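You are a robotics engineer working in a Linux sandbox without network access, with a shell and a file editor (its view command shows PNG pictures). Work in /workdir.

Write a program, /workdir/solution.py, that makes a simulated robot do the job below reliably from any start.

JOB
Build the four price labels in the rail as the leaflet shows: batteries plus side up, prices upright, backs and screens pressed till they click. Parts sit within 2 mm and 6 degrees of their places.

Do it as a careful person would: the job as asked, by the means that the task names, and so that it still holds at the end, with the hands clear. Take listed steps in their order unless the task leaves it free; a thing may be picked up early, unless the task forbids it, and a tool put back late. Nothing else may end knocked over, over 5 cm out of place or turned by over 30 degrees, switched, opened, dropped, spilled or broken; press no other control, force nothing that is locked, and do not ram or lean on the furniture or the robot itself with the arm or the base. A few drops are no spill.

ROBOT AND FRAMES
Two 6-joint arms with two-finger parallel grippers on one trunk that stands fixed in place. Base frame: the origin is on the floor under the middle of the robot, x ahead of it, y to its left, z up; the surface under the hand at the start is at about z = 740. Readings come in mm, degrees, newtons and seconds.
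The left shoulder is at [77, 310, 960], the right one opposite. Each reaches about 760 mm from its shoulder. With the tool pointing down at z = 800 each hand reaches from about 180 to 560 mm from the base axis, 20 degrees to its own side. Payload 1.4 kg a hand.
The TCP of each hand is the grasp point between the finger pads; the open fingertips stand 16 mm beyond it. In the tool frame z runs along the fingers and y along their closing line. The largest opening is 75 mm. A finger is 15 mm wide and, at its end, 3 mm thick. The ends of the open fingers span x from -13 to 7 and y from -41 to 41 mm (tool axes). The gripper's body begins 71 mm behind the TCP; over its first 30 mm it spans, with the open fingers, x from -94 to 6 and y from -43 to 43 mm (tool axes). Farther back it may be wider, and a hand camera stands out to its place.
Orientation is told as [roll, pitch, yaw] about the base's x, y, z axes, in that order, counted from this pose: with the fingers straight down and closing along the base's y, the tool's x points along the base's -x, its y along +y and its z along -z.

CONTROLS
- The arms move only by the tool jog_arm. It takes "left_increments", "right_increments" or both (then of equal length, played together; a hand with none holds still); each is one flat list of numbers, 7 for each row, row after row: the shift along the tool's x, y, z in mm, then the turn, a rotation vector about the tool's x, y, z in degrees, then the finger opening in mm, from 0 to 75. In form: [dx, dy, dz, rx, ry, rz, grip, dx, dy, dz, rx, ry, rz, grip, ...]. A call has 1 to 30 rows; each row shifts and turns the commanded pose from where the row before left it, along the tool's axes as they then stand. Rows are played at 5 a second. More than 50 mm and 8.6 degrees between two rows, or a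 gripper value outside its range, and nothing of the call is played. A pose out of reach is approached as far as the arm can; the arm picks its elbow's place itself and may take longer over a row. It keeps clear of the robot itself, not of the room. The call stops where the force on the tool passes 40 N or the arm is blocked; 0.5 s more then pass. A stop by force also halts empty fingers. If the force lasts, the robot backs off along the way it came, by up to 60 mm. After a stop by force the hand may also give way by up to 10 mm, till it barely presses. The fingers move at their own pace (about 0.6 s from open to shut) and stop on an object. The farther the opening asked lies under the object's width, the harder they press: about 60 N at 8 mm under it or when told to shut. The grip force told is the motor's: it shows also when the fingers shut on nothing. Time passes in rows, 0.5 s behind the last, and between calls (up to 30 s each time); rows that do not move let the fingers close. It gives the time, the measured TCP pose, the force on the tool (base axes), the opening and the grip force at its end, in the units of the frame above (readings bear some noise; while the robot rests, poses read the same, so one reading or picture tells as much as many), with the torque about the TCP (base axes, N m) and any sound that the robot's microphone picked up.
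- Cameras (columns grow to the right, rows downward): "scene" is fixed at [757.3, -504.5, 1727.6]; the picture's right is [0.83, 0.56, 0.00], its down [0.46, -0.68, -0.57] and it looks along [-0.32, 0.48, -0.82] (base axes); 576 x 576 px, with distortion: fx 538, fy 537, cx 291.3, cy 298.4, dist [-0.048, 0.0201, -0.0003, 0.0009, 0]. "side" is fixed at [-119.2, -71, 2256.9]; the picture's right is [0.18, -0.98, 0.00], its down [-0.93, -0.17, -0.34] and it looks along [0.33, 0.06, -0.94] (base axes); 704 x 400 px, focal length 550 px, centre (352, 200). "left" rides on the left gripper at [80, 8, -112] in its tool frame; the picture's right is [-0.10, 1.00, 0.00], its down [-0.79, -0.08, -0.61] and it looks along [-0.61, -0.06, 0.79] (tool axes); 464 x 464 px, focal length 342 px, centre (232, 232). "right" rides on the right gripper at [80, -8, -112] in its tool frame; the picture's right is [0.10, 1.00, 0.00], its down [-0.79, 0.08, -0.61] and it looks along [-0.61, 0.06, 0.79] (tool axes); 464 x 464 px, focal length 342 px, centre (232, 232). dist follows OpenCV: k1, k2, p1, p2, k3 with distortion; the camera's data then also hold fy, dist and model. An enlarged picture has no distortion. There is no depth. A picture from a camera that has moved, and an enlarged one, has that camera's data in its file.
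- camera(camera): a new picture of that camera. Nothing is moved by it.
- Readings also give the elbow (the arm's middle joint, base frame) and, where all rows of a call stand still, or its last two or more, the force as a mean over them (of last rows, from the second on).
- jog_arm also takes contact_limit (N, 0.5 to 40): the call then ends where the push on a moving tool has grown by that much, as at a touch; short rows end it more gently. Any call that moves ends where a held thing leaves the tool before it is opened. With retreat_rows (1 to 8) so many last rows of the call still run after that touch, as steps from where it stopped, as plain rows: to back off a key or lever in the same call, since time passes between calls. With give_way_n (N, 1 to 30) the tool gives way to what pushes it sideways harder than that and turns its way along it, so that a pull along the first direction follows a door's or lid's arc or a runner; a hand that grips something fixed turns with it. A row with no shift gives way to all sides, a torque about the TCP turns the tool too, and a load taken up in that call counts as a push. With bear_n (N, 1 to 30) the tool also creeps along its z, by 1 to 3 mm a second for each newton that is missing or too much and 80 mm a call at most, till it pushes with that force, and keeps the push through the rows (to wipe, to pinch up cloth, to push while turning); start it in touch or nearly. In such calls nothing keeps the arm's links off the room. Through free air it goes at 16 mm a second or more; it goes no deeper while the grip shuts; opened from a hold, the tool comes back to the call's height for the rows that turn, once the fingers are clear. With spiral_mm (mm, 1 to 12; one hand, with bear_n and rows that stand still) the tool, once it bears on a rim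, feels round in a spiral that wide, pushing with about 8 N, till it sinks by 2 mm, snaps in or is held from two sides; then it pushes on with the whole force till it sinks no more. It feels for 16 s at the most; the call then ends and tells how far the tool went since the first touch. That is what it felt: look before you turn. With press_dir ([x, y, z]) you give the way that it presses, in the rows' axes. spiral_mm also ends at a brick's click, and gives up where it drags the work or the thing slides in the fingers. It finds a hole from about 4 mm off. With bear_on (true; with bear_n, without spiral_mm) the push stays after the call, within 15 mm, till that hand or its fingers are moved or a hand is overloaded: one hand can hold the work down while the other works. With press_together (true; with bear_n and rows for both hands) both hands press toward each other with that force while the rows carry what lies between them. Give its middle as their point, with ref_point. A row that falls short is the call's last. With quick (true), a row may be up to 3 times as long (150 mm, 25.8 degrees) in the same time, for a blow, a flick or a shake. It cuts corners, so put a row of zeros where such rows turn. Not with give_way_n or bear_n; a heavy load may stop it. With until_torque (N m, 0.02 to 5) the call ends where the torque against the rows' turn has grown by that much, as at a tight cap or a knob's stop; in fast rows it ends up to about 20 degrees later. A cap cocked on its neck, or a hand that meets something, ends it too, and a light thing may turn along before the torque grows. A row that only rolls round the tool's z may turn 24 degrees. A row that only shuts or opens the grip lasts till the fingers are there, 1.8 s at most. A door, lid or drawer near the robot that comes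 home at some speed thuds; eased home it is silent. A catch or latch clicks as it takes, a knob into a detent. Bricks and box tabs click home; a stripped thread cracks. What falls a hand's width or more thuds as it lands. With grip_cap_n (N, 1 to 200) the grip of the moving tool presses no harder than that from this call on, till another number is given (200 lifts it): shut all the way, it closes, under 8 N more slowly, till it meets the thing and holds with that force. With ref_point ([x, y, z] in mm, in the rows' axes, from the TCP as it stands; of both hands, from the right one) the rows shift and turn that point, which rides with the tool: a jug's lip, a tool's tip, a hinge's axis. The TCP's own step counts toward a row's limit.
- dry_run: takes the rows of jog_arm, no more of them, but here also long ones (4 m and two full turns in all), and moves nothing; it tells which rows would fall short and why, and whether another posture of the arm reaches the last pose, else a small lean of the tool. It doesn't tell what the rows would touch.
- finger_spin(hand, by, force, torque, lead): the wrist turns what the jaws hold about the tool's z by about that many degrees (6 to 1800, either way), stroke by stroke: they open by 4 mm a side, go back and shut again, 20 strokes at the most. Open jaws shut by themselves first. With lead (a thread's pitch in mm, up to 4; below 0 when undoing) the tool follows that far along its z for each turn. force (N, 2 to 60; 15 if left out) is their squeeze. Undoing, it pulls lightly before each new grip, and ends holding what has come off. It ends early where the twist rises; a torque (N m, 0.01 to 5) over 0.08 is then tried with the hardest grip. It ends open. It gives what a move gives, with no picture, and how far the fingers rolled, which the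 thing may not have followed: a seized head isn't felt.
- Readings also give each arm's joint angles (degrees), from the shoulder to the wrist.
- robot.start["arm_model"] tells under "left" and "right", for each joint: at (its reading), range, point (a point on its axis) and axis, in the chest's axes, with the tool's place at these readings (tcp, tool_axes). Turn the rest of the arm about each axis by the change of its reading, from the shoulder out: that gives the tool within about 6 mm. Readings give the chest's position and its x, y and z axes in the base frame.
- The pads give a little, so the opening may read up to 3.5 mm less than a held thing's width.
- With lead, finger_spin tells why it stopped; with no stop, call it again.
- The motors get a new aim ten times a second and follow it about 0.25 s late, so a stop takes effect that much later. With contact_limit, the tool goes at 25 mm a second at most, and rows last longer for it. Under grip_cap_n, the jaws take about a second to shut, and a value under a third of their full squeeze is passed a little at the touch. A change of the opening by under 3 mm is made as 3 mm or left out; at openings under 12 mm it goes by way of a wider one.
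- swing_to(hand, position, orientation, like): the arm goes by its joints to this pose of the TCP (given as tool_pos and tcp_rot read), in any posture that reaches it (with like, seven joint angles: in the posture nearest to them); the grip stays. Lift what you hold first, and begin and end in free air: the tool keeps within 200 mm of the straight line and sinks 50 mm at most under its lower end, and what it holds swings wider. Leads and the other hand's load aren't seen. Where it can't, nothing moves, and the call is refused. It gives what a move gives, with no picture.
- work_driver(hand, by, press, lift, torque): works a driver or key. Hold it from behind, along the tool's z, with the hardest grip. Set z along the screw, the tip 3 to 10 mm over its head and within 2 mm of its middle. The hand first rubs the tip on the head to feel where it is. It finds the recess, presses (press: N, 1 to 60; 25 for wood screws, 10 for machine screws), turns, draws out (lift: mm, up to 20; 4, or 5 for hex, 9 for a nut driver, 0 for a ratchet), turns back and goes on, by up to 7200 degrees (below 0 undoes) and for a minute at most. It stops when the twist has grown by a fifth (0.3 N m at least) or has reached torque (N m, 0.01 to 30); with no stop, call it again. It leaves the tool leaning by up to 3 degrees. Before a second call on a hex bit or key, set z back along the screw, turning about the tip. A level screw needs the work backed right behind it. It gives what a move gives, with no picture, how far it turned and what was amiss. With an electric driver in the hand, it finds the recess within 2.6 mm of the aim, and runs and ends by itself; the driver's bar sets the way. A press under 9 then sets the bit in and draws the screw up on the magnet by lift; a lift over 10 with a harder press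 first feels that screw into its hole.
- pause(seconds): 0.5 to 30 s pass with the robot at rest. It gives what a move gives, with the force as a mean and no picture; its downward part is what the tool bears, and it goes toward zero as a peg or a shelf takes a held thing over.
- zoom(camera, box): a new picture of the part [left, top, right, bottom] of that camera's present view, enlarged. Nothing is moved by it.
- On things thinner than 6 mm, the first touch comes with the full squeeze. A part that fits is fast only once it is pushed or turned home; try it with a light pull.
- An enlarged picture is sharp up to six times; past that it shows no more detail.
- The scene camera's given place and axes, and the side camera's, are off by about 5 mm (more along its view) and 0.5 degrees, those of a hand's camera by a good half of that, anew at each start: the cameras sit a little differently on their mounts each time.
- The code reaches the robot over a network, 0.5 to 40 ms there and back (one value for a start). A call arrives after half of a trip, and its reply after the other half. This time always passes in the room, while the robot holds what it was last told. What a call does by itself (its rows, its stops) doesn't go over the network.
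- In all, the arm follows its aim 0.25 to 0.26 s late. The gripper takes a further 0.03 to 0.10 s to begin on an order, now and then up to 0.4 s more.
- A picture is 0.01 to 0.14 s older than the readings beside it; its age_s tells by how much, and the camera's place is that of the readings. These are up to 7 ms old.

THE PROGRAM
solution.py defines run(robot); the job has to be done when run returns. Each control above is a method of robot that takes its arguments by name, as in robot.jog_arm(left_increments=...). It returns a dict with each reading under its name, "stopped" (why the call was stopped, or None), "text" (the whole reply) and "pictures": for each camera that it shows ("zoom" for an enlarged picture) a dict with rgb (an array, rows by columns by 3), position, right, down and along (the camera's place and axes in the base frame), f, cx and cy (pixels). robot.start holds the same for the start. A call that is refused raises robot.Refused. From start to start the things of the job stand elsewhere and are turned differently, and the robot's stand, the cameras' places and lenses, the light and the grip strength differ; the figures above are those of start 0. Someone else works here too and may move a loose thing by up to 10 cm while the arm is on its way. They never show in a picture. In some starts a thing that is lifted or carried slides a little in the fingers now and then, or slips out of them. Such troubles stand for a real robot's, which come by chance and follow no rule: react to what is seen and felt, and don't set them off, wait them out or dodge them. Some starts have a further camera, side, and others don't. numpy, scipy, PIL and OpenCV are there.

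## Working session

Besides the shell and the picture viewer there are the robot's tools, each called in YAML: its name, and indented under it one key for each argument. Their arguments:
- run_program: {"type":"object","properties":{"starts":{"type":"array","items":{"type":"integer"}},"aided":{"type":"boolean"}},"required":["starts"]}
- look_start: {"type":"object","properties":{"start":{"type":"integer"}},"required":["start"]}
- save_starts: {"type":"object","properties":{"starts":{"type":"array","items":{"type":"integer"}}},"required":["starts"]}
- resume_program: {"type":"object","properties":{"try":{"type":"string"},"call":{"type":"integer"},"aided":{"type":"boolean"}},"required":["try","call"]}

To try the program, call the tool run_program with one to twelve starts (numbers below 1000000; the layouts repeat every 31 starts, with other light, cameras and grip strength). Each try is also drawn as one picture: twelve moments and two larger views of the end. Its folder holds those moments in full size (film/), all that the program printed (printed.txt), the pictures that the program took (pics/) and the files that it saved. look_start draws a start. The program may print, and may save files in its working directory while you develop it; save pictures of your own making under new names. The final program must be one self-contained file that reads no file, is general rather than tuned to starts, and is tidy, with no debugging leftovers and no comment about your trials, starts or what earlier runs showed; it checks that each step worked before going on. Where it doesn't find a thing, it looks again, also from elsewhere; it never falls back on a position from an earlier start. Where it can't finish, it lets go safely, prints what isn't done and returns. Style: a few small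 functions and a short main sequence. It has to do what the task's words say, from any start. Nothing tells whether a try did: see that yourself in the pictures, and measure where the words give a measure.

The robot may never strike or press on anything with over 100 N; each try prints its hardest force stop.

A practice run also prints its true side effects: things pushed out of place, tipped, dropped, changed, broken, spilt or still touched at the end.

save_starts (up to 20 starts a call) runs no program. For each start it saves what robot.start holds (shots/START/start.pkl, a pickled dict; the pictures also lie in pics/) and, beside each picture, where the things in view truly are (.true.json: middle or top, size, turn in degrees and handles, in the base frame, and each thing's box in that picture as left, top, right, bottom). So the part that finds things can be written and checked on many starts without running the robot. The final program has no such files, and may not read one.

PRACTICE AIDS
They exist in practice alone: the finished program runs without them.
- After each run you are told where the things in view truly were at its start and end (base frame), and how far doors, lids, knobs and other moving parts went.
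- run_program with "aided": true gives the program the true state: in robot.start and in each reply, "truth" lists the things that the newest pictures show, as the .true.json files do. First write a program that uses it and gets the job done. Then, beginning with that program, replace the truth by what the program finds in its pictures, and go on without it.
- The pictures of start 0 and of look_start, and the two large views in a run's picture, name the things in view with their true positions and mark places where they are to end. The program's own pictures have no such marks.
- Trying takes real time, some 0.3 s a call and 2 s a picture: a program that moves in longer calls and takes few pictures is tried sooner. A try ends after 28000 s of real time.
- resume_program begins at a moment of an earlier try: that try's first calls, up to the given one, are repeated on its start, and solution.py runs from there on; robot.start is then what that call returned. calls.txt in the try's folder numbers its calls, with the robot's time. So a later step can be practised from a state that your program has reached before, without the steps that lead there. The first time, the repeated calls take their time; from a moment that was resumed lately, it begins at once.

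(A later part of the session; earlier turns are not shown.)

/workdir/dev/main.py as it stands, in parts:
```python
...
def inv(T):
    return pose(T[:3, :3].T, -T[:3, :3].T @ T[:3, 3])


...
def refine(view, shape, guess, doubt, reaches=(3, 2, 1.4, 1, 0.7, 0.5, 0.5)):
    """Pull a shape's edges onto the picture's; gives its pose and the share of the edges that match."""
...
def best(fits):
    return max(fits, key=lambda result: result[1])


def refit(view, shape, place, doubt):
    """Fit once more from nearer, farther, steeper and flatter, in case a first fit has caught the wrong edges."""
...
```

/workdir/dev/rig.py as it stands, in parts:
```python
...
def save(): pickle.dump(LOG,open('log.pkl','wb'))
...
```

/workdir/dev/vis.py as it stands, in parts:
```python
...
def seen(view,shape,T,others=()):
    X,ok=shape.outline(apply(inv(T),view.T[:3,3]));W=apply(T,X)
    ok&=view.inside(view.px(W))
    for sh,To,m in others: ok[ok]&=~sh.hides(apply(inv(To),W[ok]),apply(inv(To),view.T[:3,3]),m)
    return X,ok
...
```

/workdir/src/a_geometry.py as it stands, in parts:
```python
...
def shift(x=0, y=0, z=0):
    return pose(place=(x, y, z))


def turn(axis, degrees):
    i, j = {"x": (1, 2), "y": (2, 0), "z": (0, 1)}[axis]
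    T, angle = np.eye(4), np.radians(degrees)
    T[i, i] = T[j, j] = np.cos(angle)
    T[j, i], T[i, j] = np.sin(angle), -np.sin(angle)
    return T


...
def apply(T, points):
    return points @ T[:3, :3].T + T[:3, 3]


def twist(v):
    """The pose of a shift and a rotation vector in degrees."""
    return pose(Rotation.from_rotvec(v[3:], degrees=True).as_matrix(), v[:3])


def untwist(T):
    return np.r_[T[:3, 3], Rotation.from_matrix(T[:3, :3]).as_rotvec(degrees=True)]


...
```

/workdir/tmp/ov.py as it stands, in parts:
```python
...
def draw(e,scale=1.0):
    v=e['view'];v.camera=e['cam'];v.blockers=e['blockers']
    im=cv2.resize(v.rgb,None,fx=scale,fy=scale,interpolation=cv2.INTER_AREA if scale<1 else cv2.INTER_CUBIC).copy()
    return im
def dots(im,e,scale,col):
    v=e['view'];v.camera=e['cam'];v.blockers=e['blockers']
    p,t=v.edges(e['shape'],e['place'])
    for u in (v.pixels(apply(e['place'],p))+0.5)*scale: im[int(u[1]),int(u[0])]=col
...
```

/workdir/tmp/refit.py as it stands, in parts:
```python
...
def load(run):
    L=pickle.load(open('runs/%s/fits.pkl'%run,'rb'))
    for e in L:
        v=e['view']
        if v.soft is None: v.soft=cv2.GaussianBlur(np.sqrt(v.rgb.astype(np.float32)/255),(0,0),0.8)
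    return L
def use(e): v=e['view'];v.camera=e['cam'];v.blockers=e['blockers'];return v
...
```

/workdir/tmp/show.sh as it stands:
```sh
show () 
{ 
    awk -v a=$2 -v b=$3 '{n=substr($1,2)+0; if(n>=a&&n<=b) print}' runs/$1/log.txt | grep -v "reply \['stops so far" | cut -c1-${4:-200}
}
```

```bash
cd /workdir; for s in 111 120; do cat runs/031_start$s/printed.txt | cut -c1-400; done; grep -h "passed its limit" runs/0*/log.txt | wc -l; grep -B1 "passed its limit" runs/0[23]*/log.txt | cut -c1-170 | head -60
```

```text
98:red back is not where it was expected.; 295:drag | 102 pictures, 764 s
204:drag | 86 pictures, 684 s
5
runs/027_start5/log.txt-[59 133] push 3 off [-8.7 0.8 -4.1 -0.8 -1. 0.9] F [-2.1, 1.4, 9.8]
runs/027_start5/log.txt:[60 134] reply stopped in row 1 (left hand): the force on the tool passed its limit at 40 N (the readings are from after the stop); the commanded 
runs/027_start5/log.txt:[60 134] !! Stopping: the left arm stopped in row 1 (left hand): the force on the tool passed its limit at 40 N (the readings are from after the s
--
runs/031_start111/log.txt-[224 448] push 3 off [-2.5 1.2 -4.9 0.1 -0.1 0.3] F [0.9, 1.3, 10.6]
runs/031_start111/log.txt:[225 448] reply stopped in row 1 (right hand): the force on the tool passed its limit at 40 N (the readings are from after the stop); the comman
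--
runs/031_start111/log.txt-[313 627] push 3 off [ 1. 4.1 -6.1 -0.5 -0.1 0.3] F [-1.0, -2.5, 8.6]
runs/031_start111/log.txt:[314 628] reply stopped in row 1 (right hand): the force on the tool passed its limit at 40 N (the readings are from after the stop); the comman
--
runs/031_start120/log.txt-[126 241] push 3 off [-1.5 0.6 -7.2 0.2 -0.4 0.4] F [-1.2, -0.1, 12.6]
runs/031_start120/log.txt:[127 242] reply stopped in row 1 (right hand): the force on the tool passed its limit at 40 N (the readings are from after the stop); the comman
```

View /workdir/runs/031_start118/film.png

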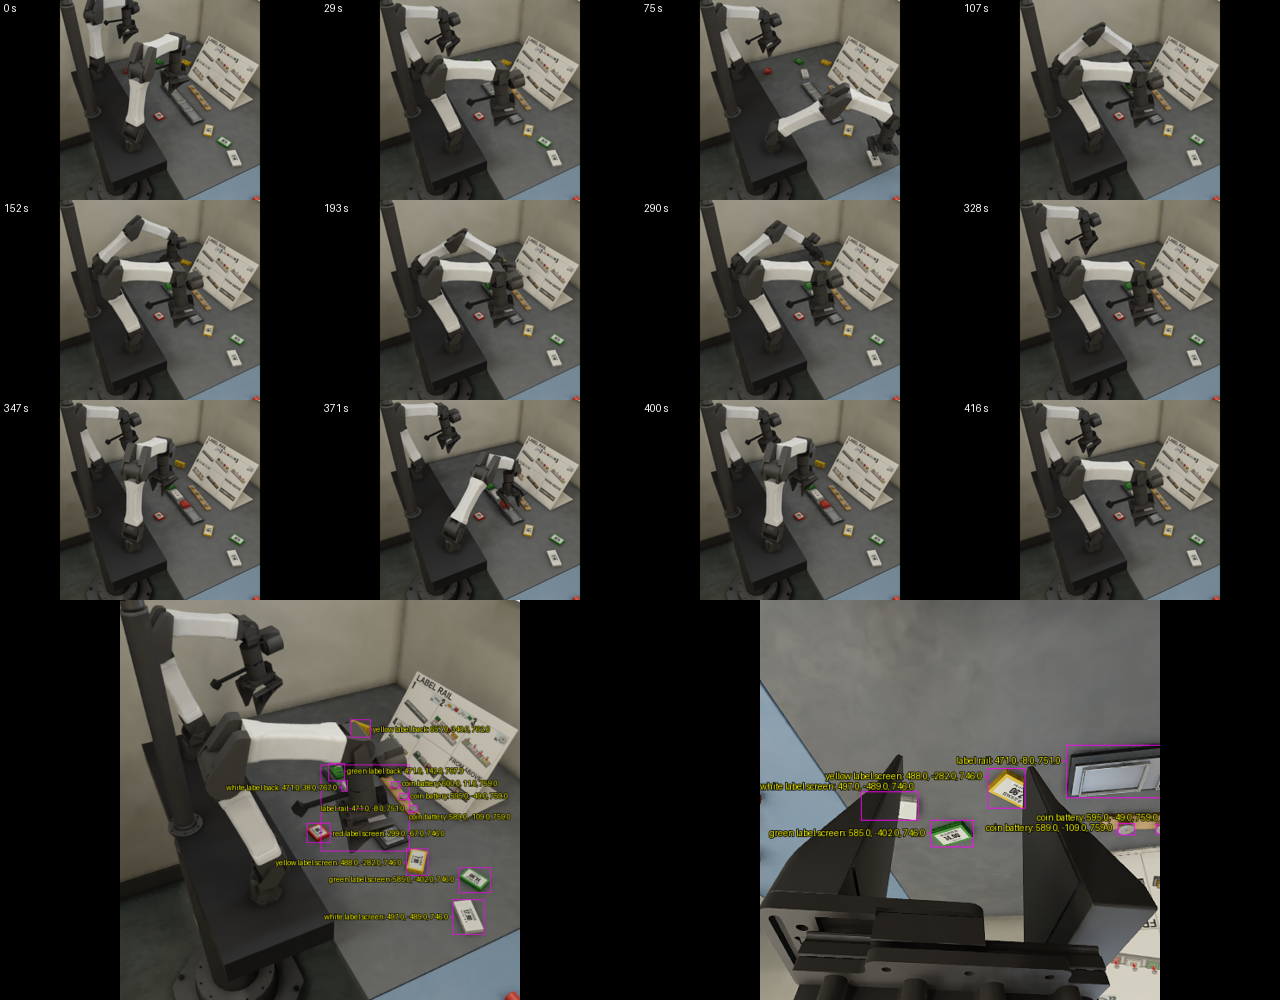

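```bash
cd /workdir; source tmp/show.sh; show 031_start110 64 100 190; echo; show 031_start122 205 226 190
```

```text
[65 115] am [-1.7 0.2 -1.8 -0.1 -0.1 0.3]
[66 115] sight white label's back 0.72 [-0.5 -0.5 -1.5 -0.3 0.3 -0.2] err [-0.3 0.3 0.1 2.7 -0.4 2.5 9.9 2. 1.1]
[67 118] am [-0.7 1.1 -0.4 -0.1 0.2 -0.1]
[68 119] grip 42.8
[69 119] held 0.75 [ 8.7 -0. 26.3 0.1 20. 0. ] over seat [-301.9 -126.6 -18.1 -0.1 -0.1 60.4] true [-301. -127. -16. 60. 0.]
[71 127] am [ 2.3 -0.6 5.1 0.2 0.3 -0.2]
[72 129] am [ 0.1 -0.7 1. 0.1 0. -0.1]
[73 129] held 0.67 [ 8.7 -0. 26.3 0.1 20.1 -0. ] over seat [ 0.1 -0.8 20. -0.2 0.1 0. ] true [-1. -2. 18. 0. 1.]
[73 129] sight rail 0.44>0.45 [ 2. 0.2 0.1 -0. 0. -0.2] err [-0.2 0.3 0.1 2.7 -0.3 2.5 10.2 2.4 1. ]
[74 136] am [ 2.5 -1.3 2.3 0.3 0.4 -0.2]
[75 138] am [-1.4 1.4 -1.5 -0.3 -0.2 -0.1]
[76 140] am [ 2.8 -1.9 1.7 0.3 0.3 0. ]
[77 140] held same [ 8.7 -0. 26.3 0.1 20.1 -0. ] over seat [-2.2 -2.1 7.4 -0.2 0.3 -0.1] true [-1. -3. 6. 0. 0.]
[77 140] sight rail 0.49>0.56 [ 4.9 0.4 1.4 -0. -0. 0.2] err [-0.2 0.4 0.1 2.8 -0.2 2.5 10.8 3.4 1.3]
[78 145] am [-2.4 2.2 -3. -0.2 -0.2 0.2]
[79 147] am [ 0.5 -0.9 0.7 -0. -0.1 -0. ]
[80 147] held same [ 8.7 -0. 26.3 0.1 20.1 -0. ] over seat [-0.1 -0.9 9.1 -0. -0.1 0. ] true [ 5. -1. 9. 0. 0.]
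[80 147] sight rail 0.51>0.51 [-4.7 -0.4 -0.8 -0. -0. -0.1] err [-0.2 0.3 0.1 2.7 -0.2 2.5 10.5 2.2 1.1]
[81 152] am [-0.1 0. 1. 0.2 0.1 -0.2]
[82 152] held same [ 8.7 -0. 26.3 0.1 20.1 -0. ] over seat [ 0.4 -0.1 9.1 -0.2 0.1 0.1] true [ 1. -1. 8. 0. 0.]
[82 152] sight rail 0.57>0.57 [ 4.5 0.2 0.9 -0. -0. 0.1] err [-0.2 0.4 0.1 2.8 -0.1 2.5 11.2 3.1 1.1]
[83 156] am [-0.1 0. 0.5 -0.1 0.1 0. ]
[84 156] held same [ 8.7 -0. 26.3 0.1 20.1 -0. ] over seat [0.2 0.1 9.5 0.1 0.1 0. ] true [ 5. -1. 9. 0. 0.]
[84 156] sight rail 0.48>0.53 [-6.3 0.7 2.5 -0. -0. -0.1] err [-0.2 0.5 0.2 2.5 -0.1 2.4 10.5 2.2 1.3]
[85 161] am [-0.1 0.8 0.3 -0.2 0. 0.1]
[85 161] !! Mishap: the white label's back can't be lined up with its seat.
[87 168] push 3 off [-1.2 -0.8 -2.3 -0.5 -0.2 -0.5] F [1.1, -0.3, 7.0]
[89 170] PLAN white label's back [330. 20. 740. -90.] true [([333.0, 20.0, 751.0], -90.0, 0)] ('right', 'tilt 10', None)
[92 184] am [-0.6 0. -0.4 0.2 -0.1 -0.1]
[93 184] sight white label's back 0.73 [-1.7 -1. 1.2 -0.3 0.7 0.5] err [ 0.2 0.2 0.2 3.8 1.5 1. 13.1 -0.8 0.5]
[94 187] am [ 1.5 -0.1 -0.3 -0.2 0.2 0.1]
[95 188] grip 42.8
[96 188] held 0.71 [ 3.7 0. 25.8 15.8 -0.2 179.2] over seat [ -76.3 -141.4 -19.3 0.1 0.3 0.3] true [ -76. -141. -16. 0. 0.]
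[98 194] am [ 0.3 0.4 1.2 -0.1 -0.1 -0. ]
[99 194] held 0.68 [ 3.7 0. 25.8 15.9 -0.3 179.2] over seat [ 0. -0.6 19.8 -0. 0.1 0. ] true [-1. -1. 23. 0. 0.]
[99 194] sight rail 0.70 [ 1.7 0.3 -3.6 0. -0. 0.2] err [ 0.3 0.1 0.1 4. 1.5 1.1 13.6 -0.2 -0.3]
[100 198] am [-0.1 1. 0.5 0. 0.5 0.1]

[205 408] am [ 1.1 0.5 1. 0.1 -0. -0.5]
[206 410] am [-0.1 1.3 1.5 0.3 0. -0.2]
[207 412] am [-0.9 1.4 1.7 -0.3 -0.3 0.1]
[208 412] held same [ 3.5 -0.1 10.6 -0. 30. 0. ] over seat [ 1.6 1.4 8. 0.3 -0.3 0.1] true [ 1. 1.8 6. -45. 1. ]
[208 412] sight rail 0.50>0.52 [ 0.2 -0.5 1.2 -0. -0. 0. ] err [0.4 0.3 0.2 1.1 2.6 0.2 8. 4.2 0.1]
[209 416] am [ 0.7 1.3 2.4 0.1 0.2 -0.1]
[210 418] am [-0.5 1.9 3. 0. -0.2 -0. ]
[211 420] am [ 0.4 1.9 2.6 -0.2 -0.1 0.1]
[212 420] held same [ 3.5 -0.1 10.6 -0. 30. 0. ] over seat [ 1. 2. 6.6 0.2 -0.1 0. ] true [ 1. 1.8 6. -45. 1. ]
[212 420] sight rail 0.49>0.52 [-0.2 -0. -0.1 -0. -0. -0. ] err [ 0.4 0.4 0.2 1. 2.6 0.1 8. 4.4 -0.1]
[213 424] am [-0. 1.7 2.8 0.1 -0. -0.1]
[214 427] am [-0.1 1.6 2.8 -0. -0.1 0.1]
[215 429] am [ 0.1 1.7 2.8 -0. 0.1 0.1]
[216 429] held same [ 3.5 -0.1 10.6 -0. 30. 0. ] over seat [ 1.3 1.8 6.5 0.1 0.1 -0.1] true [ 1. 0.9 6. -45. 1. ]
[216 429] sight rail 0.51>0.52 [ 0.2 0.2 -0.1 -0. -0. 0. ] err [ 0.4 0.4 0.2 1. 2.7 0.1 8.1 4.6 -0.2]
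[217 433] am [-0.6 1.5 2.8 -0.1 -0.1 0. ]
[218 435] am [-0.9 1.9 2.5 -0.2 -0. 0. ]
[219 438] am [-0.8 1.7 2.6 -0.1 -0.2 0.2]
[220 438] held same [ 3.5 -0.1 10.6 -0. 30. 0. ] over seat [ 2. 1.7 7.2 0.2 -0.2 -0.1] true [ 2. 1.9 6. -45. 1. ]
[220 438] sight rail 0.50>0.53 [-0.2 0.1 0. -0. -0. 0. ] err [ 0.4 0.4 0.2 1. 2.7 0.1 8.2 4.6 -0.3]
[221 442] am [ 0.1 1.5 2.5 -0.2 -0. 0. ]
[222 444] am [ 0.8 0.8 2.3 -0. -0.3 0.1]
[223 446] am [-0.2 -0.3 2.6 -0.1 0.3 -0.1]
[223 446] !! Mishap: the red label's battery can't be lined up with its seat.
[225 453] push 3 off [-4.6 -2.9 -8.4 -0. 0.3 -0.5] F [-3.2, 5.6, 15.2]
[226 455] reply ["left hand out of reach, approached as far as the arm can: row 1 (row 1: the arm can't take that pose from this posture; short by 0.0 mm and 4.0 degrees)"]
```

```bash
cd /workdir; source tmp/show.sh; show 031_start96 176 200 190; echo; show 031_start96 253 274 190
```

```text
[176 373] am [ 4.5 1.7 3.2 -0. 0.7 0.2]
[177 376] am [-1.1 0.8 -0.9 0.2 -0. -0. ]
[178 376] sight board 0.68 [-0.9 1.8 1.2 -0. 0. 0.2] err [0.4 0.2 0.3 0.2 2. 3.5 9.6 5.5 3.3]
[178 376] on base white label's battery 0.66 [-0.9 0.4 -0. -0. 0. 0. ]
[179 378] am [ 1.7 -1. 1. -0.3 0.2 -0.1]
[180 381] am [-0.6 -0.6 -0.2 0.1 -0.1 0. ]
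[181 382] grip 22.8
[182 382] held 0.65 [ 6.6 -0.1 15.8 0. 30. -0. ] over seat [-35.5 121.2 -13.7 0.3 -0.3 58.1] true [-104. 0. 0. -62. 0.]
[184 388] am [-2.1 0.8 -1.5 -0.1 -0.3 0.1]
[185 388] held same [ 6.6 -0.1 15.8 0. 30. -0. ] over seat [ 1.1 0.9 22.3 0.1 -0.3 -0. ] true [ 3. 2. 21. -60. 1.]
[185 388] sight rail 0.44>0.44 [ 1.1 -1.4 -0.6 -0. 0. -0.2] err [0.4 0.1 0.3 0.3 1.9 3.5 9.6 5.3 3. ]
[186 394] am [-0.8 1.2 -0.1 -0. -0.1 0. ]
[187 394] held same [ 6.6 -0.1 15.8 0. 30. -0. ] over seat [ 0.7 1.2 9.5 0. -0.1 -0. ] true [ 4. 0. 7. -61. 1.]
[187 394] !! Mishap: the rail is not where it was expected.
[189 403] push 3 off [-2.8 -0.4 -2.1 -0.4 -0.1 -0.4] F [1.0, 1.0, 9.4]
[191 406] scan scene ['rail']
[193 406] found rail 0.72 [478.8 -52.5 738.8 -90.3] true [([471.0, -58.0, 751.0], -90.0, 0)]
[193 406] PLAN white label's battery [390. 0. 740. -90.] true [([471.0, 92.0, 774.0], -152.0, 0), ([386.0, -7.0, 743.0], -150.0, 0), ([591.0, -35.0, 759.0], -92.0, 0), ([589.0, -95.0, 759.0]
[196 440] am [ 0. 0.9 -0.3 -0.1 0.2 -0.1]
[197 440] sight white label's battery 0.72 [ 3.2 -0.1 0.2 0. 1.4 7.5] err [-0.2 0.2 0. 4.3 1.1 0.5 20.1 8.4 -0.9]
[198 443] am [ 0.3 0.7 -0.2 0.1 -0.2 -0. ]
[199 445] grip 22.8
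[200 445] held 0.78 [ 2.8 -0. 16.7 15.7 -0. 179.3] over seat [ -2.9 -92.1 -30.6 -0.6 1.2 7.1] true [ -4. -89. -31. -60. 0.]

[253 554] sight rail 0.52>0.52 [-0.6 -0.5 2.1 -0. -0. 0.2] err [-0.2 0.1 0. 4. 0.9 0.3 19.5 6.2 -1.2]
[253 554] inspect True due 0 0.78 [ 0.3 0.3 -0. -0. 0. -0. ] true [ 0. 0. 0. 60. 0.]
[253 554] PLAN green label's screen [311.1 -74.9 740.5 7.6] true [([305.0, -79.0, 746.0], 8.0, 0)] ('left', 'tilt 0', None)
[256 570] am [ 1.2 -1.4 1.1 -0.1 0.1 0.2]
[257 570] sight green label's screen 0.90 [-2.4 1. 1.8 0. 0.5 0.1] err [0.4 0.1 0.3 0. 1.8 3.5 8.6 5.3 2.2]
[258 572] am [-0.7 -0.9 0.2 0.2 0. -0.1]
[259 574] grip 43.2
[260 574] held 0.88 [ 3.7 -0. 20.4 -0. 0.2 -0. ] over seat [ 171.4 -165.8 -30.2 -0.7 -0.4 97.5] true [ 172. -166. -31. 98. 0.]
[262 581] am [ 1.3 -0.7 0.4 0.1 -0.1 -0. ]
[263 581] held same [ 3.7 -0. 20.4 -0. 0.2 -0. ] over seat [-1.4 -0.7 20.6 -0.1 -0.1 0. ] true [-1. -4. 22. 0. 1.]
[263 581] sight rail 0.58>0.61 [ 1.4 2.7 -7.9 0. -0. -0.3] err [ 0.4 -0. 0.2 0.3 1.8 3.4 8.2 5.4 1.5]
[264 585] am [ 0.3 -0.8 0.1 0. -0.1 -0.2]
[265 585] held same [ 3.7 -0. 20.4 -0. 0.2 -0. ] over seat [-0.3 -0.8 9.9 -0. -0.1 0.2] true [2. 0. 4. 0. 1.]
[265 585] sight rail 0.55>0.57 [-1.5 -0.4 5.4 -0. -0. 0.1] err [ 0.4 -0.1 0.2 0.3 1.8 3.4 8.4 5.1 1.4]
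[266 589] am [-0.5 -0.1 -0.4 -0.1 -0. 0.1]
[267 589] held same [ 3.7 -0. 20.4 -0. 0.2 -0. ] over seat [ 0.5 -0. 10.4 0.1 -0. -0.1] true [ 1. 0. 10. 0. 1.]
[267 589] sight rail 0.55>0.60 [ 1. 0.6 -4.4 -0. -0. 0. ] err [ 0.4 -0.2 0.1 0.4 1.8 3.4 8.4 5.4 1.1]
[268 592] am [ 0.5 -0.9 0.2 0.1 -0. -0. ]
[269 592] held same [ 3.7 -0. 20.4 -0. 0.2 -0. ] over seat [-0.5 -0.9 9.8 -0.1 -0. 0. ] true [1. 0. 5. 0. 1.]
[269 592] sight rail 0.56>0.57 [-1.2 -0.3 4.7 -0. -0. 0.1] err [ 0.3 -0.1 0.1 0.4 1.7 3.4 8.4 5.1 1.2]
[270 596] am [ 0.9 0.1 -0.1 0.1 0.1 -0.1]
[271 596] held same [ 3.7 -0. 20.4 -0. 0.2 -0. ] over seat [-1. 0. 10.2 -0.1 0.1 0.1] true [0. 0. 9. 0. 1.]
[271 596] sight rail 0.56>0.59 [ 1.2 0.3 -4.5 -0. -0. -0.2] err [ 0.3 -0.2 0.1 0.5 1.7 3.4 8.4 5.4 1. ]
[272 599] am [ 0.9 0.9 -0. 0. -0. 0. ]
[272 599] !! Mishap: the green label's screen can't be lined up with its seat.
[274 606] push 3 off [-1.9 0.5 -3.3 -0.6 0.1 -0.3] F [2.1, -0.9, 9.8]
```

```bash
cd /workdir; cat tmp/ov.py; cat tmp/refit.py; python tmp/ov.py 031_start110 3 500 73 77 80 82 84 99
```

```text
"""overlay fits: ov.py run out cols n1 n2 ..."""
import sys,pickle;sys.path.insert(0,'/workdir/dev')
from main import *
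from PIL import Image
def draw(e,scale=1.0):
    v=e['view'];v.camera=e['cam'];v.blockers=e['blockers']
    im=cv2.resize(v.rgb,None,fx=scale,fy=scale,interpolation=cv2.INTER_AREA if scale<1 else cv2.INTER_CUBIC).copy()
    return im
def dots(im,e,scale,col):
    v=e['view'];v.camera=e['cam'];v.blockers=e['blockers']
    p,t=v.edges(e['shape'],e['place'])
    for u in (v.pixels(apply(e['place'],p))+0.5)*scale: im[int(u[1]),int(u[0])]=col
if __name__=='__main__':
    L=pickle.load(open('runs/%s/fits.pkl'%sys.argv[1],'rb'));cols=int(sys.argv[2]);size=int(sys.argv[3]);ims=[]
    for n in map(int,sys.argv[4:]):
        E=[e for e in L if e['n']==n];sc=size/E[0]['view'].rgb.shape[0];im=draw(E[0],sc);best={}
        for e in E:
            k=len(e['shape'].points)
            if k not in best or e['match']>best[k]['match']: best[k]=e
        for e,c in zip(best.values(),[(255,0,255),(0,255,255),(255,255,0),(255,0,0)]*9): dots(im,e,sc,c)
        cv2.putText(im,'%d '%n+' '.join('%.2f'%e['match'] for e in best.values()),(3,12),0,0.4,(255,255,0));ims.append(im[:size,:size])
    while len(ims)%cols: ims.append(ims[0]*0)
    Image.fromarray(np.vstack([np.hstack(ims[i:i+cols]) for i in range(0,len(ims),cols)])).save('tmp/m.png')
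import sys,pickle,time;sys.path[:0]=['dev','tmp']
from harness import *
def load(run):
    L=pickle.load(open('runs/%s/fits.pkl'%run,'rb'))
    for e in L:
        v=e['view']
        if v.soft is None: v.soft=cv2.GaussianBlur(np.sqrt(v.rgb.astype(np.float32)/255),(0,0),0.8)
    return L
def use(e): v=e['view'];v.camera=e['cam'];v.blockers=e['blockers'];return v
if __name__=='__main__':
  for run,ns in(('024_start5',(19,24,29,34)),('024_start0',(45,47,49,53,56))):
    for e in load(run):
        if e['n'] in ns and (run=='024_start5' or len(e['shape'].points)>3000):
            v=use(e);P,m=fit(v,e['shape'],e['guess'],*e['args'],**e['kw']);t0=time.time();Q,k=refit(v,e['shape'],P,e['args'][2])
            print(e['n'],'%.2f'%e['match'],untwist(inv(e['guess'])@e['place']),'%.2f'%m,untwist(inv(e['guess'])@P),'%.2f'%k,untwist(inv(e['guess'])@Q),'%.1fs'%(time.time()-t0))
```

View /workdir/tmp/m.png

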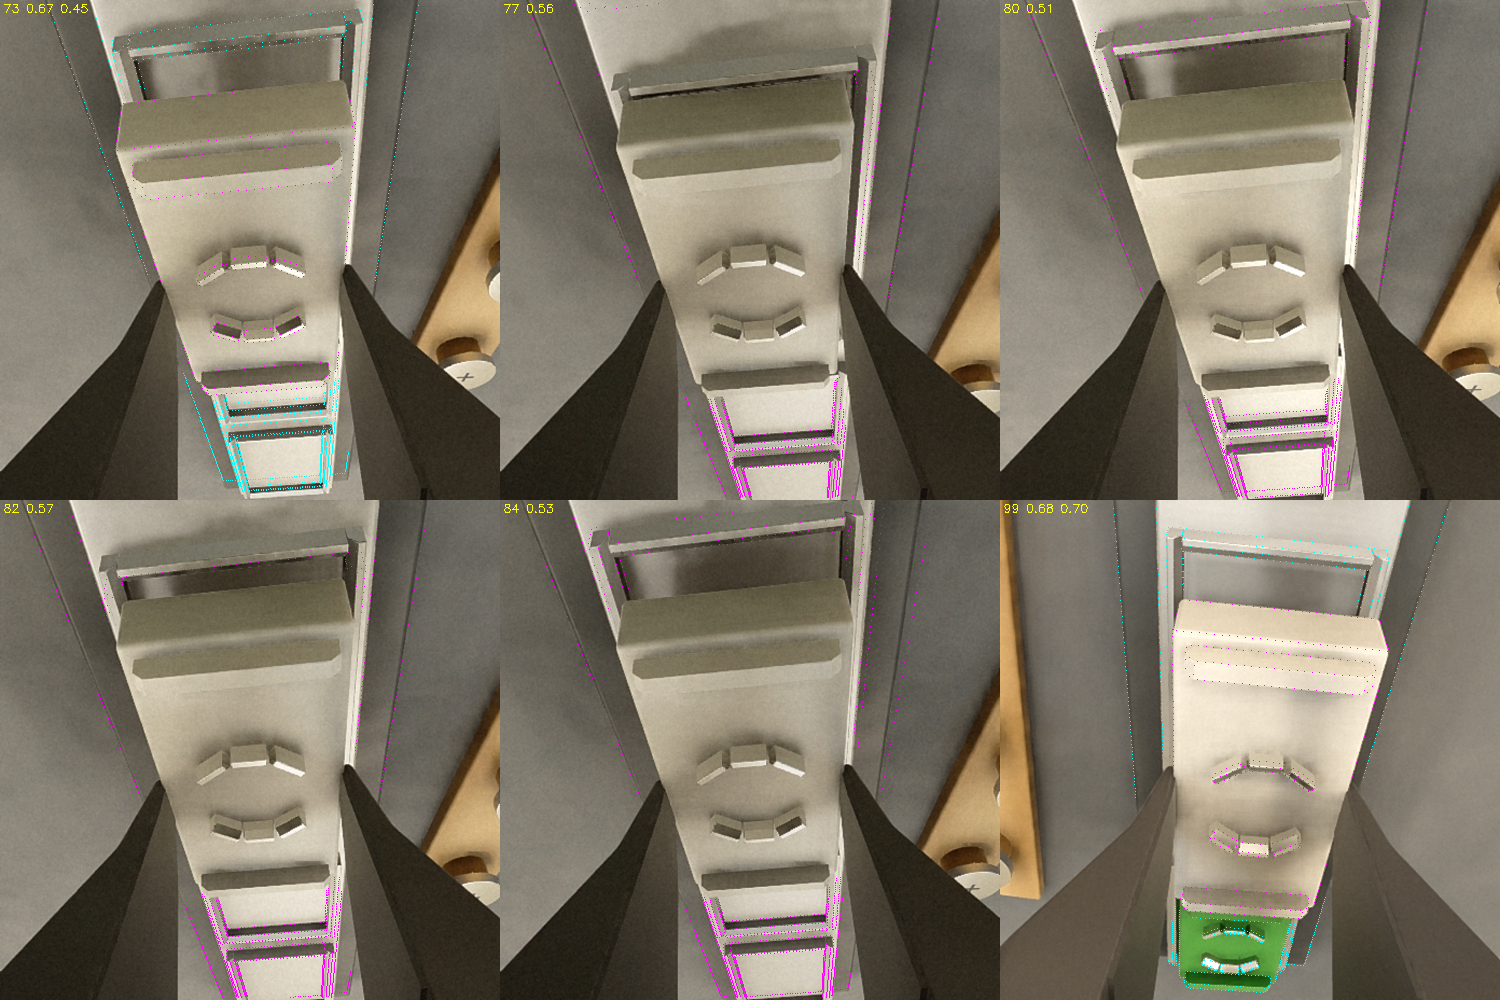

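```bash
cd /workdir; ls runs | tr '\n' ' '; du -sh runs; df -h . | tail -1; free -g | head -2
cat > tmp/railset.py <<'E'
"""collect the rail sightings made with a part in the fingers, with the true offset of the part from its seat"""
import sys;sys.path[:0]=['dev','tmp']
from refit import *
import glob,os
def tp(t): return shift(t['centre'][0],t['centre'][1],t['foot_top_z'][0])@turn('z',t['yaw'])
out=[]
for run in sorted(os.listdir('runs')):
    if not any(run.startswith(p) for p in sys.argv[1:]) or not os.path.exists('runs/%s/fits.pkl'%run): continue
    L=pickle.load(open('runs/%s/fits.pkl'%run,'rb'));seen=set();rail=None
    for e in L:
        for t in e['truth'] or []:
            if t['name']=='label rail': rail=t
        if e['shape'].corners[:,0].max()<199 or e['shape'].corners[:,2].max()>100 or e['n'] in seen or not e['blockers'] or e['blockers'][-1][2]!=1: continue
        seen.add(e['n']);sh,held,_=e['blockers'][-1];h=sh.corners[:,2].max();kind='battery' if h<6 else 'screen' if h<13 else 'back'
        col=min(LABELS,key=lambda c:abs((inv(e['guess'])@held)[0,3]-LABELS[c][1]))
        name='coin battery' if kind=='battery' else f'{col} label {kind}'
        S=shift(LABELS[col][1],0,SEAT[kind]);D=[t for t in e['truth'] if t['name']==name]
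        if not D or not rail: continue
        t=min(D,key=lambda t:np.linalg.norm(t['centre']-held[:3,3]));c=np.array(t['centre'],float)
        true=apply(inv(tp(rail)@S),c)-(0,0,h/2+(0.15 if kind=='back' else 0))
        E=[x for x in L if x['n']==e['n'] and x['shape'] is e['shape']];b=max(E,key=lambda x:x['match'])
        out.append(dict(run=run,n=e['n'],view=e['view'],cam=e['cam'],blockers=e['blockers'],shape=e['shape'],guess=e['guess'],args=e['args'],S=S,held=held,true=true,kind=kind,col=col,place=b['place'],match=b['match']))
pickle.dump(out,open('tmp/railset.pkl','wb'));print(len(out))
err=np.array([apply(inv(e['place']@e['S']),e['held'][:3,3])-e['true'] for e in out])
for k in TOP:
    m=np.array([e['kind']==k for e in out]);print(k,m.sum(),np.median(err[m],0),err[m].std(0))
for e,d in zip(out,err):
    if np.abs(d[:2]).max()>2.2 or abs(d[2])>3.5: print(e['run'],e['n'],e['col'],e['kind'],'%.2f'%e['match'],d)
E
python tmp/railset.py 030 031
```

```text
003_start0 004_start0 005_start0 006_start0 007_start0 008_start0 009_start0 009_start10 009_start13 009_start2 009_start20 009_start7 010_start2 011_start2 012_start2 013_start2 014_start2 015_start2 016_start2 017_start2 018_start12 018_start2 019_start11 019_start2 020_start2 021_start2 022_start36 022_start39 022_start44 022_start47 022_start49 022_start55 023_start0 023_start11 023_start13 023_start16 023_start22 023_start30 023_start7 023_start9 024_start0 024_start24 024_start5 024_start8 025_start0 026_start0 026_start7 027_start0 027_start24 027_start5 027_start8 028_start2 028_start5 028_start8 029_start2 029_start24 029_start5 029_start8 030_start0 030_start24 030_start5 030_start8 031_start107 031_start110 031_start111 031_start118 031_start120 031_start122 031_start96 031_start99 3.4G	runs
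/dev/vda        252G  5.0G   77G   7% /
               total        used        free      shared  buff/cache   available
Mem:               3           0           2           0           0           3
331
back 118 [-0.  -0.   0.7] [1.2 0.8 1.1]
battery 111 [ 0.1 -0.   0.4] [1.9 0.8 1.5]
screen 102 [-0.3 -0.2  0.7] [0.9 0.8 1.4]
030_start0 161 red battery 0.79 [-2.5 -0.4 -1.1]
030_start0 174 yellow battery 0.69 [-4.6 -1.2 -2. ]
030_start0 177 yellow battery 0.71 [-2.4 -0.6 -3.5]
030_start0 180 yellow battery 0.70 [-2.6 -0.8 -3.9]
030_start24 181 yellow battery 0.62 [ 2.2  1.1 -0.5]
030_start24 183 yellow battery 0.64 [ 2.7  2.1 -0.1]
030_start24 200 green screen 0.63 [ 3.9 -0.4  2.2]
030_start24 203 green screen 0.61 [ 3.2 -1.9  6.1]
030_start24 205 green screen 0.68 [-2.6 -1.7  6.7]
030_start5 61 white back 0.44 [ 3.4 -1.5 -2.7]
030_start5 145 green battery 0.42 [ 5.2 -0.3 -3.8]
030_start5 162 white battery 0.47 [-2.3 -0.5 -0.1]
030_start5 186 red battery 0.45 [1.8 1.3 3.7]
030_start5 198 red battery 0.48 [ 1.8 -0.5  3.6]
030_start5 295 yellow screen 0.62 [-0.3 -1.9  5.2]
030_start8 162 white battery 0.59 [ 6.1 -1.1 -2.1]
030_start8 164 white battery 0.59 [ 5.7 -0.7 -3.1]
030_start8 166 white battery 0.58 [ 5.6 -1.  -2.9]
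030_start8 178 white battery 0.66 [ 3.2 -3.  -0.3]
030_start8 180 white battery 0.66 [ 4.5 -1.1 -4.1]
030_start8 182 white battery 0.60 [ 5.1 -1.4 -3.7]
030_start8 212 red battery 0.64 [ 4.1 -0.2 -1.6]
030_start8 215 red battery 0.64 [ 4.2  0.2 -1.3]
031_start107 162 green battery 0.51 [-2.5 -1.   1.9]
031_start110 77 white back 0.56 [-6.1  0.7 -0.3]
031_start110 82 white back 0.57 [-5.1  0.8 -0.1]
031_start118 87 white back 0.64 [-4.   0.3  0.7]
031_start120 86 red back 0.44 [-3.   0.6 -1.8]
031_start122 362 yellow screen 0.42 [-3.9 -1.4 -2.4]
031_start96 73 white back 0.48 [-4.1 -0.   0. ]
031_start96 168 green battery 0.46 [-2.3  0.6  1.8]
031_start96 170 green battery 0.46 [-2.9  0.6  2.7]
031_start96 185 white battery 0.44 [-3.   0.1  2.4]
031_start96 187 white battery 0.39 [-2.5  1.   1.8]
031_start96 263 green screen 0.61 [-1.8 -0.4  5.5]
031_start96 267 green screen 0.60 [-1.5 -0.6  4.8]
031_start96 271 green screen 0.59 [-2.2 -0.7  4.6]
031_start99 95 red back 0.62 [2.4 0.8 1.6]
```

```bash
cd /workdir; cat > tmp/rail2.py <<'E'
import sys;sys.path[:0]=['dev','tmp']
from refit import *
D=[e for e in pickle.load(open('tmp/railset.pkl','rb')) if e['run'].startswith('031')]
def prep(e):
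    v=use(e)
    if v.soft is None: v.soft=cv2.GaussianBlur(np.sqrt(v.rgb.astype(np.float32)/255),(0,0),0.8)
    return v
def err(e,P): return apply(inv(P@e['S']),e['held'][:3,3])-e['true']
if __name__=='__main__':
  for e in D:
    d=err(e,e['place'])
    if np.abs(d[:2]).max()>2.2 or abs(d[2])>3.5 or e['match']<0.5:
        v=prep(e);s='%s %d %s %s %.2f %s'%(e['run'][9:],e['n'],e['col'],e['kind'],e['match'],d)
        for t in (0.3,2):
            doubt=(8,8,8,t,t,4);P,m=fit(v,e['shape'],e['guess'],e['args'][0],e['args'][1],doubt);P,m=best([(P,m),refit(v,e['shape'],P,doubt)])
            s+=' | %.2f %s %s'%(m,err(e,P),untwist(inv(e['guess'])@P)[3:5])
        print(s,flush=True);v.soft=None
E
time python tmp/rail2.py
```

```text
107 59 green back 0.49 [-1.5 -0.5  1.5] | 0.51 [-1.4 -0.8  1.6] [-0.4  0.1] | 0.51 [-1.4 -0.9  1.7] [-0.7  0. ]
107 63 green back 0.47 [-1.  -0.3  0.7] | 0.50 [-1.3 -0.6  0.9] [-0.6  0.1] | 0.50 [-1.3 -0.7  0.9] [-0.8  0.1]
107 162 green battery 0.51 [-2.5 -1.   1.9] | 0.63 [-1.9 -1.2  1.2] [-0.4 -1.3] | 0.63 [-1.9 -1.2  1.2] [-0.3 -1.3]
107 164 green battery 0.47 [-1.9 -0.5  1. ] | 0.49 [-2.2 -0.7  1.3] [-0.4 -0.1] | 0.49 [-2.3 -0.7  1.4] [-0.8 -0.2]
107 166 green battery 0.48 [-1.4 -1.1  1.6] | 0.48 [-1.6 -1.3  1.7] [-0.3 -0. ] | 0.49 [-2.  -1.4  2. ] [-0.9 -0.1]
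110 73 white back 0.45 [-0.9  0.9  1.5] | 0.50 [-0.4  0.6  0.7] [-0.5 -0.3] | 0.55 [ 0.4  0.8 -0.9] [-0.6 -0.6]
110 77 white back 0.56 [-6.1  0.7 -0.3] | 0.57 [-5.3  0.6  0.2] [-0.1 -0.4] | 0.62 [-4.9  0.5  0.3] [ 0.  -0.5]
110 82 white back 0.57 [-5.1  0.8 -0.1] | 0.61 [-5.3  0.6  0.2] [-0.6 -0.2] | 0.69 [-0.4  0.5 -0.2] [-0.6 -0.9]
110 181 green battery 0.46 [-1.5  0.8  1.1] | 0.62 [-1.5  0.5  1. ] [-0.4 -1. ] | 0.62 [-1.5  0.5  1. ] [-0.5 -0.9]
110 183 green battery 0.50 [-1.7  0.7  1.4] | 0.61 [-1.4  0.6  0.7] [-0.4 -0.9] | 0.61 [-1.4  0.6  0.7] [-0.4 -0.9]
110 185 green battery 0.50 [-1.5  0.6  0.8] | 0.51 [-1.3  0.6  0.7] [-0.2  0.2] | 0.52 [-1.3  0.5  0.7] [-0.7  0.2]
118 87 white back 0.64 [-4.   0.3  0.7] | 0.81 [-0.1  0.1  0.4] [-0.5 -0.7] | 0.73 [-0.2  0.2 -0.1] [-0.6 -1.9]
120 86 red back 0.44 [-3.   0.6 -1.8] | 0.56 [-0.8 -0.3  0.8] [-0.2  0.8] | 0.56 [-0.8 -0.4  0.8] [-0.2  0.8]
120 88 red back 0.47 [-1.8  1.  -1.9] | 0.60 [ 0.1  0.3 -0.4] [-0.2  0.8] | 0.60 [ 0.1  0.3 -0.4] [-0.2  0.8]
122 362 yellow screen 0.42 [-3.9 -1.4 -2.4] | 0.50 [-3.2 -0.4  0.5] [-0.2  0.7] | 0.48 [ 4.3 -0.7  1. ] [-0.6  0.6]
96 45 green back 0.46 [ 1.4  0.3 -1.1] | 0.59 [ 0.  -0.3  0.8] [-0.8 -0.6] | 0.49 [-0.2 -0.5  1.2] [-1.4  0.3]
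96 47 green back 0.49 [ 1.3  1.1 -0.8] | 0.60 [0.1 0.5 0.5] [-0.7 -0.6] | 0.60 [0.2 0.4 0.5] [-1.  -0.6]
96 70 white back 0.44 [0.  0.8 0.4] | 0.65 [-0.2  0.3  0.7] [-0.8 -0.8] | 0.65 [-0.2  0.3  0.7] [-1.  -0.8]
96 73 white back 0.48 [-4.1 -0.   0. ] | 0.65 [-0.5 -0.3  0.1] [-0.7 -0.7] | 0.65 [-0.5 -0.3  0.1] [-0.8 -0.7]
96 78 white back 0.49 [-0.  -0.2  0.5] | 0.54 [-4.1 -0.4  0.3] [-0.5 -0.3] | 0.68 [-0.2 -0.5 -0. ] [-0.6 -0.8]
96 80 white back 0.45 [0.2 0.1 0.9] | 0.64 [-0.1 -0.2  0.8] [-0.7 -0.7] | 0.65 [-0.1 -0.3  0.8] [-0.8 -0.7]
96 168 green battery 0.46 [-2.3  0.6  1.8] | 0.60 [-1.9 -0.1  1.4] [-0.9 -0.9] | 0.61 [-1.9 -0.2  1.4] [-1.1 -0.9]
96 170 green battery 0.46 [-2.9  0.6  2.7] | 0.49 [-2.6  0.4  2.1] [-0.7 -0.7] | 0.55 [-2.3  0.   1.9] [-1.5 -1. ]
96 185 white battery 0.44 [-3.   0.1  2.4] | 0.49 [-2.5 -0.5  1.9] [-1.2  0.1] | 0.49 [-2.5 -0.6  1.9] [-1.4  0. ]
96 187 white battery 0.39 [-2.5  1.   1.8] | 0.47 [-3.1  0.5  2.1] [-1.1 -0.2] | 0.48 [-3.1  0.4  2.2] [-1.4 -0.2]
96 226 red battery 0.46 [2.  0.1 2. ] | 0.53 [ 2.4 -0.1  2.3] [-0.4  0.5] | 0.53 [ 2.4 -0.2  2.3] [-0.4  0.5]
96 228 red battery 0.46 [ 2.1 -0.   1.8] | 0.51 [ 2.5 -0.3  1.9] [-0.5  0.5] | 0.51 [ 2.5 -0.3  1.9] [-0.6  0.5]
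96 246 yellow battery 0.50 [1.6 0.1 1.3] | 0.53 [ 1.7 -0.3  1.6] [-0.6  0.1] | 0.53 [ 1.7 -0.3  1.6] [-0.6  0.1]
96 263 green screen 0.61 [-1.8 -0.4  5.5] | 0.70 [-0.1  0.2  1.2] [-0.2 -1.1] | 0.71 [-0.1  0.1  1.2] [-0.2 -1.1]
96 267 green screen 0.60 [-1.5 -0.6  4.8] | 0.69 [-0.3 -0.2  1.2] [-0.3 -1.1] | 0.69 [-0.3 -0.3  1.4] [-0.4 -1.2]
96 271 green screen 0.59 [-2.2 -0.7  4.6] | 0.68 [-0.9 -0.3  0.8] [-0.4 -1. ] | 0.69 [-0.9 -0.5  1.3] [-0.4 -1.4]
99 95 red back 0.62 [2.4 0.8 1.6] | 0.79 [-0.5  0.9  0.2] [0.6 0.9] | 0.80 [-0.5  1.   0.2] [0.7 0.9]
99 274 red screen 0.49 [-0.   0.  -0.4] | 0.65 [-0.5  0.8  0.3] [ 1.2 -0.5] | 0.65 [-0.5  0.9  0.3] [ 1.4 -0.5]
real	5m25.144s
user	7m20.776s
sys	0m1.020s
```

```bash
cd /workdir; cat > tmp/rail3.py <<'E'
import sys,os;os.environ['OMP_NUM_THREADS']=os.environ['OPENBLAS_NUM_THREADS']='1';sys.path[:0]=['dev','tmp']
from rail2 import *
cv2.setNumThreads(1)
from multiprocessing import Pool
def one(k):
    e=D[k];v=prep(e);out=[];doubt=(8,8,8,1.5,1.5,4)
    t0=time.time();a=fit(v,e['shape'],e['guess'],e['args'][0],e['args'][1],doubt);t1=time.time()
    b=best([a,fit(v,e['shape'],a[0],5,[turn('y',p) for p in (-1.4,-0.7,0,0.7,1.4)],doubt)]);t2=time.time()
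    v.soft=None
    return [np.r_[m,err(e,P),untwist(inv(e['guess'])@P)[3:5],t] for (P,m),t in (((e['place'],e['match']),0),(a,t1-t0),(b,t2-t1))]
with Pool(2) as p: R=np.array(p.map(one,range(len(D))))
pickle.dump(R,open('tmp/R.pkl','wb'))
np.set_printoptions(precision=2)
for j in range(3):
    print(j,'match',R[:,j,0].mean().round(3),R[:,j,0].min().round(2),'std',R[:,j,1:6].std(0),'bad',((np.abs(R[:,j,1:3]).max(1)>2.2)|(np.abs(R[:,j,3])>3.5)).sum(),'t',R[:,j,6].mean())
np.set_printoptions(precision=1)
for e,r in zip(D,R):
    if np.abs(r[2,1:3]).max()>2 or abs(r[2,3])>3: print(e['run'][9:],e['n'],e['col'],e['kind'],*['| %.2f %s'%(x[0],x[1:6]) for x in r])
E
time python tmp/rail3.py
```

```text
0 match 0.623 0.39 std [1.13 0.59 1.05 0.01 0.01] bad 15 t 0.0
1 match 0.68 0.43 std [1.25 0.63 0.85 0.57 0.66] bad 13 t 0.5631485357197052
2 match 0.695 0.51 std [1.15 0.6  0.73 0.58 0.78] bad 9 t 0.6939767566295939
107 59 green back | 0.49 [-1.5 -0.5  1.5 -0.   0. ] | 0.50 [-1.4 -0.9  1.6 -0.7 -0.1] | 0.54 [-3.3 -1.   3.5 -0.  -1.4]
107 63 green back | 0.47 [-1.  -0.3  0.7 -0.   0. ] | 0.50 [-1.3 -0.7  0.9 -0.8  0.1] | 0.55 [-2.3 -0.9  1.5 -0.2 -1.1]
107 81 white back | 0.64 [-2.1 -0.8  2.  -0.   0. ] | 0.65 [-2.  -0.8  1.9 -0.   0.2] | 0.73 [-2.  -0.8  1.1 -0.3 -1.1]
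107 164 green battery | 0.47 [-1.9 -0.5  1.  -0.  -0. ] | 0.49 [-2.2 -0.7  1.3 -0.5 -0.1] | 0.57 [-2.4 -0.7  0.9 -0.6 -1.4]
110 73 white back | 0.45 [-0.9  0.9  1.5 -0.   0. ] | 0.50 [-10.    0.4   1.4  -1.3   0.5] | 0.51 [-11.    0.4   1.4  -1.2   0.6]
110 77 white back | 0.56 [-6.1  0.7 -0.3 -0.  -0. ] | 0.49 [-1.4  0.5  0.9 -0.3 -0.1] | 0.63 [-4.8  0.5  0.2 -0.  -0.5]
96 170 green battery | 0.46 [-2.9  0.6  2.7 -0.   0. ] | 0.50 [-2.4  0.1  2.  -1.3 -0.7] | 0.55 [-2.3  0.   1.9 -1.5 -1. ]
96 185 white battery | 0.44 [-3.   0.1  2.4 -0.   0. ] | 0.49 [-2.5 -0.6  1.9 -1.4  0. ] | 0.59 [-2.2 -0.5  1.3 -1.1 -1. ]
96 187 white battery | 0.39 [-2.5  1.   1.8 -0.  -0. ] | 0.48 [-3.1  0.4  2.2 -1.4 -0.2] | 0.57 [-2.9  0.4  1.6 -1.1 -0.9]
96 226 red battery | 0.46 [ 2.   0.1  2.  -0.   0. ] | 0.53 [ 2.4 -0.2  2.3 -0.4  0.5] | 0.53 [ 2.4 -0.2  2.3 -0.4  0.5]
96 228 red battery | 0.46 [ 2.1 -0.   1.8 -0.   0. ] | 0.51 [ 2.5 -0.3  1.9 -0.5  0.5] | 0.51 [ 2.5 -0.3  1.9 -0.6  0.5]
99 195 yellow battery | 0.60 [-1.3  1.6 -1.1  0.   0. ] | 0.75 [-0.7  2.1  0.5  1.1  1.1] | 0.75 [-0.7  2.1  0.6  1.   1.1]
real	2m18.969s
user	4m31.166s
sys	0m1.892s
```

```bash
cd /workdir; cat > tmp/rail4.py <<'E'
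import sys;sys.path[:0]=['dev','tmp']
from rail2 import *
from ov import *
ims=[]
for run,n in(('031_start110',82),('031_start110',77)):
    e=[e for e in D if e['run']==run and e['n']==n][0];v=prep(e);doubt=(8,8,8,1.5,1.5,4)
    P0=e['place']@shift(*(err(e,e['place'])));c=apply(inv(P0),e['held'][:3,3]);
    F=[refine(v,e['shape'],P0@shift(c[0])@twist(np.r_[0,0,0,-0.6,p,0])@shift(-c[0]),doubt,(1.4,1,0.7,0.5,0.5)) for p in(-1.5,-1,-0.5,0)]
    for P,m in F: print(n,'%.2f'%m,err(e,P),untwist(inv(e['guess'])@P))
    P,m=best(F);print(v.rgb.shape)
    im=draw(e,2.0);raw=im.copy();dots(im,dict(e,place=P),2.0,(255,0,255));H=im.shape[0]
    ims.append(np.vstack([raw[:H//3,H//6:-H//6],im[:H//3,H//6:-H//6],im[-H//3:,H//6:-H//6]]))
Image.fromarray(np.hstack(ims)).save('tmp/m.png')
E
python tmp/rail4.py
```

```text
82 0.51 [0.2 0.3 1.2] [-0.1  0.6  0.8 -0.1 -1.6  0.1]
82 0.57 [0.1 0.5 0.3] [-0.2  0.5  1.4 -0.2 -1.2  0.2]
82 0.67 [-0.5  0.5 -0. ] [ 0.2  0.4  1.6 -0.5 -1.   0.2]
82 0.55 [-0.6  0.4  0.9] [ 0.   0.7 -0.1 -0.1 -0.   0.4]
(464, 464, 3)
77 0.53 [0.2 0.3 0.9] [-0.7  0.8  1.5  0.1 -1.7  0.2]
77 0.56 [0.1 0.5 0.1] [-0.8  0.7  2.1 -0.1 -1.3  0.3]
77 0.56 [0.1 0.5 0.1] [-0.8  0.7  2.1 -0.1 -1.3  0.3]
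77 0.54 [-1.4  0.3  0.9] [ 0.2  1.   0.2  0.1 -0.   0.5]
(464, 464, 3)
```

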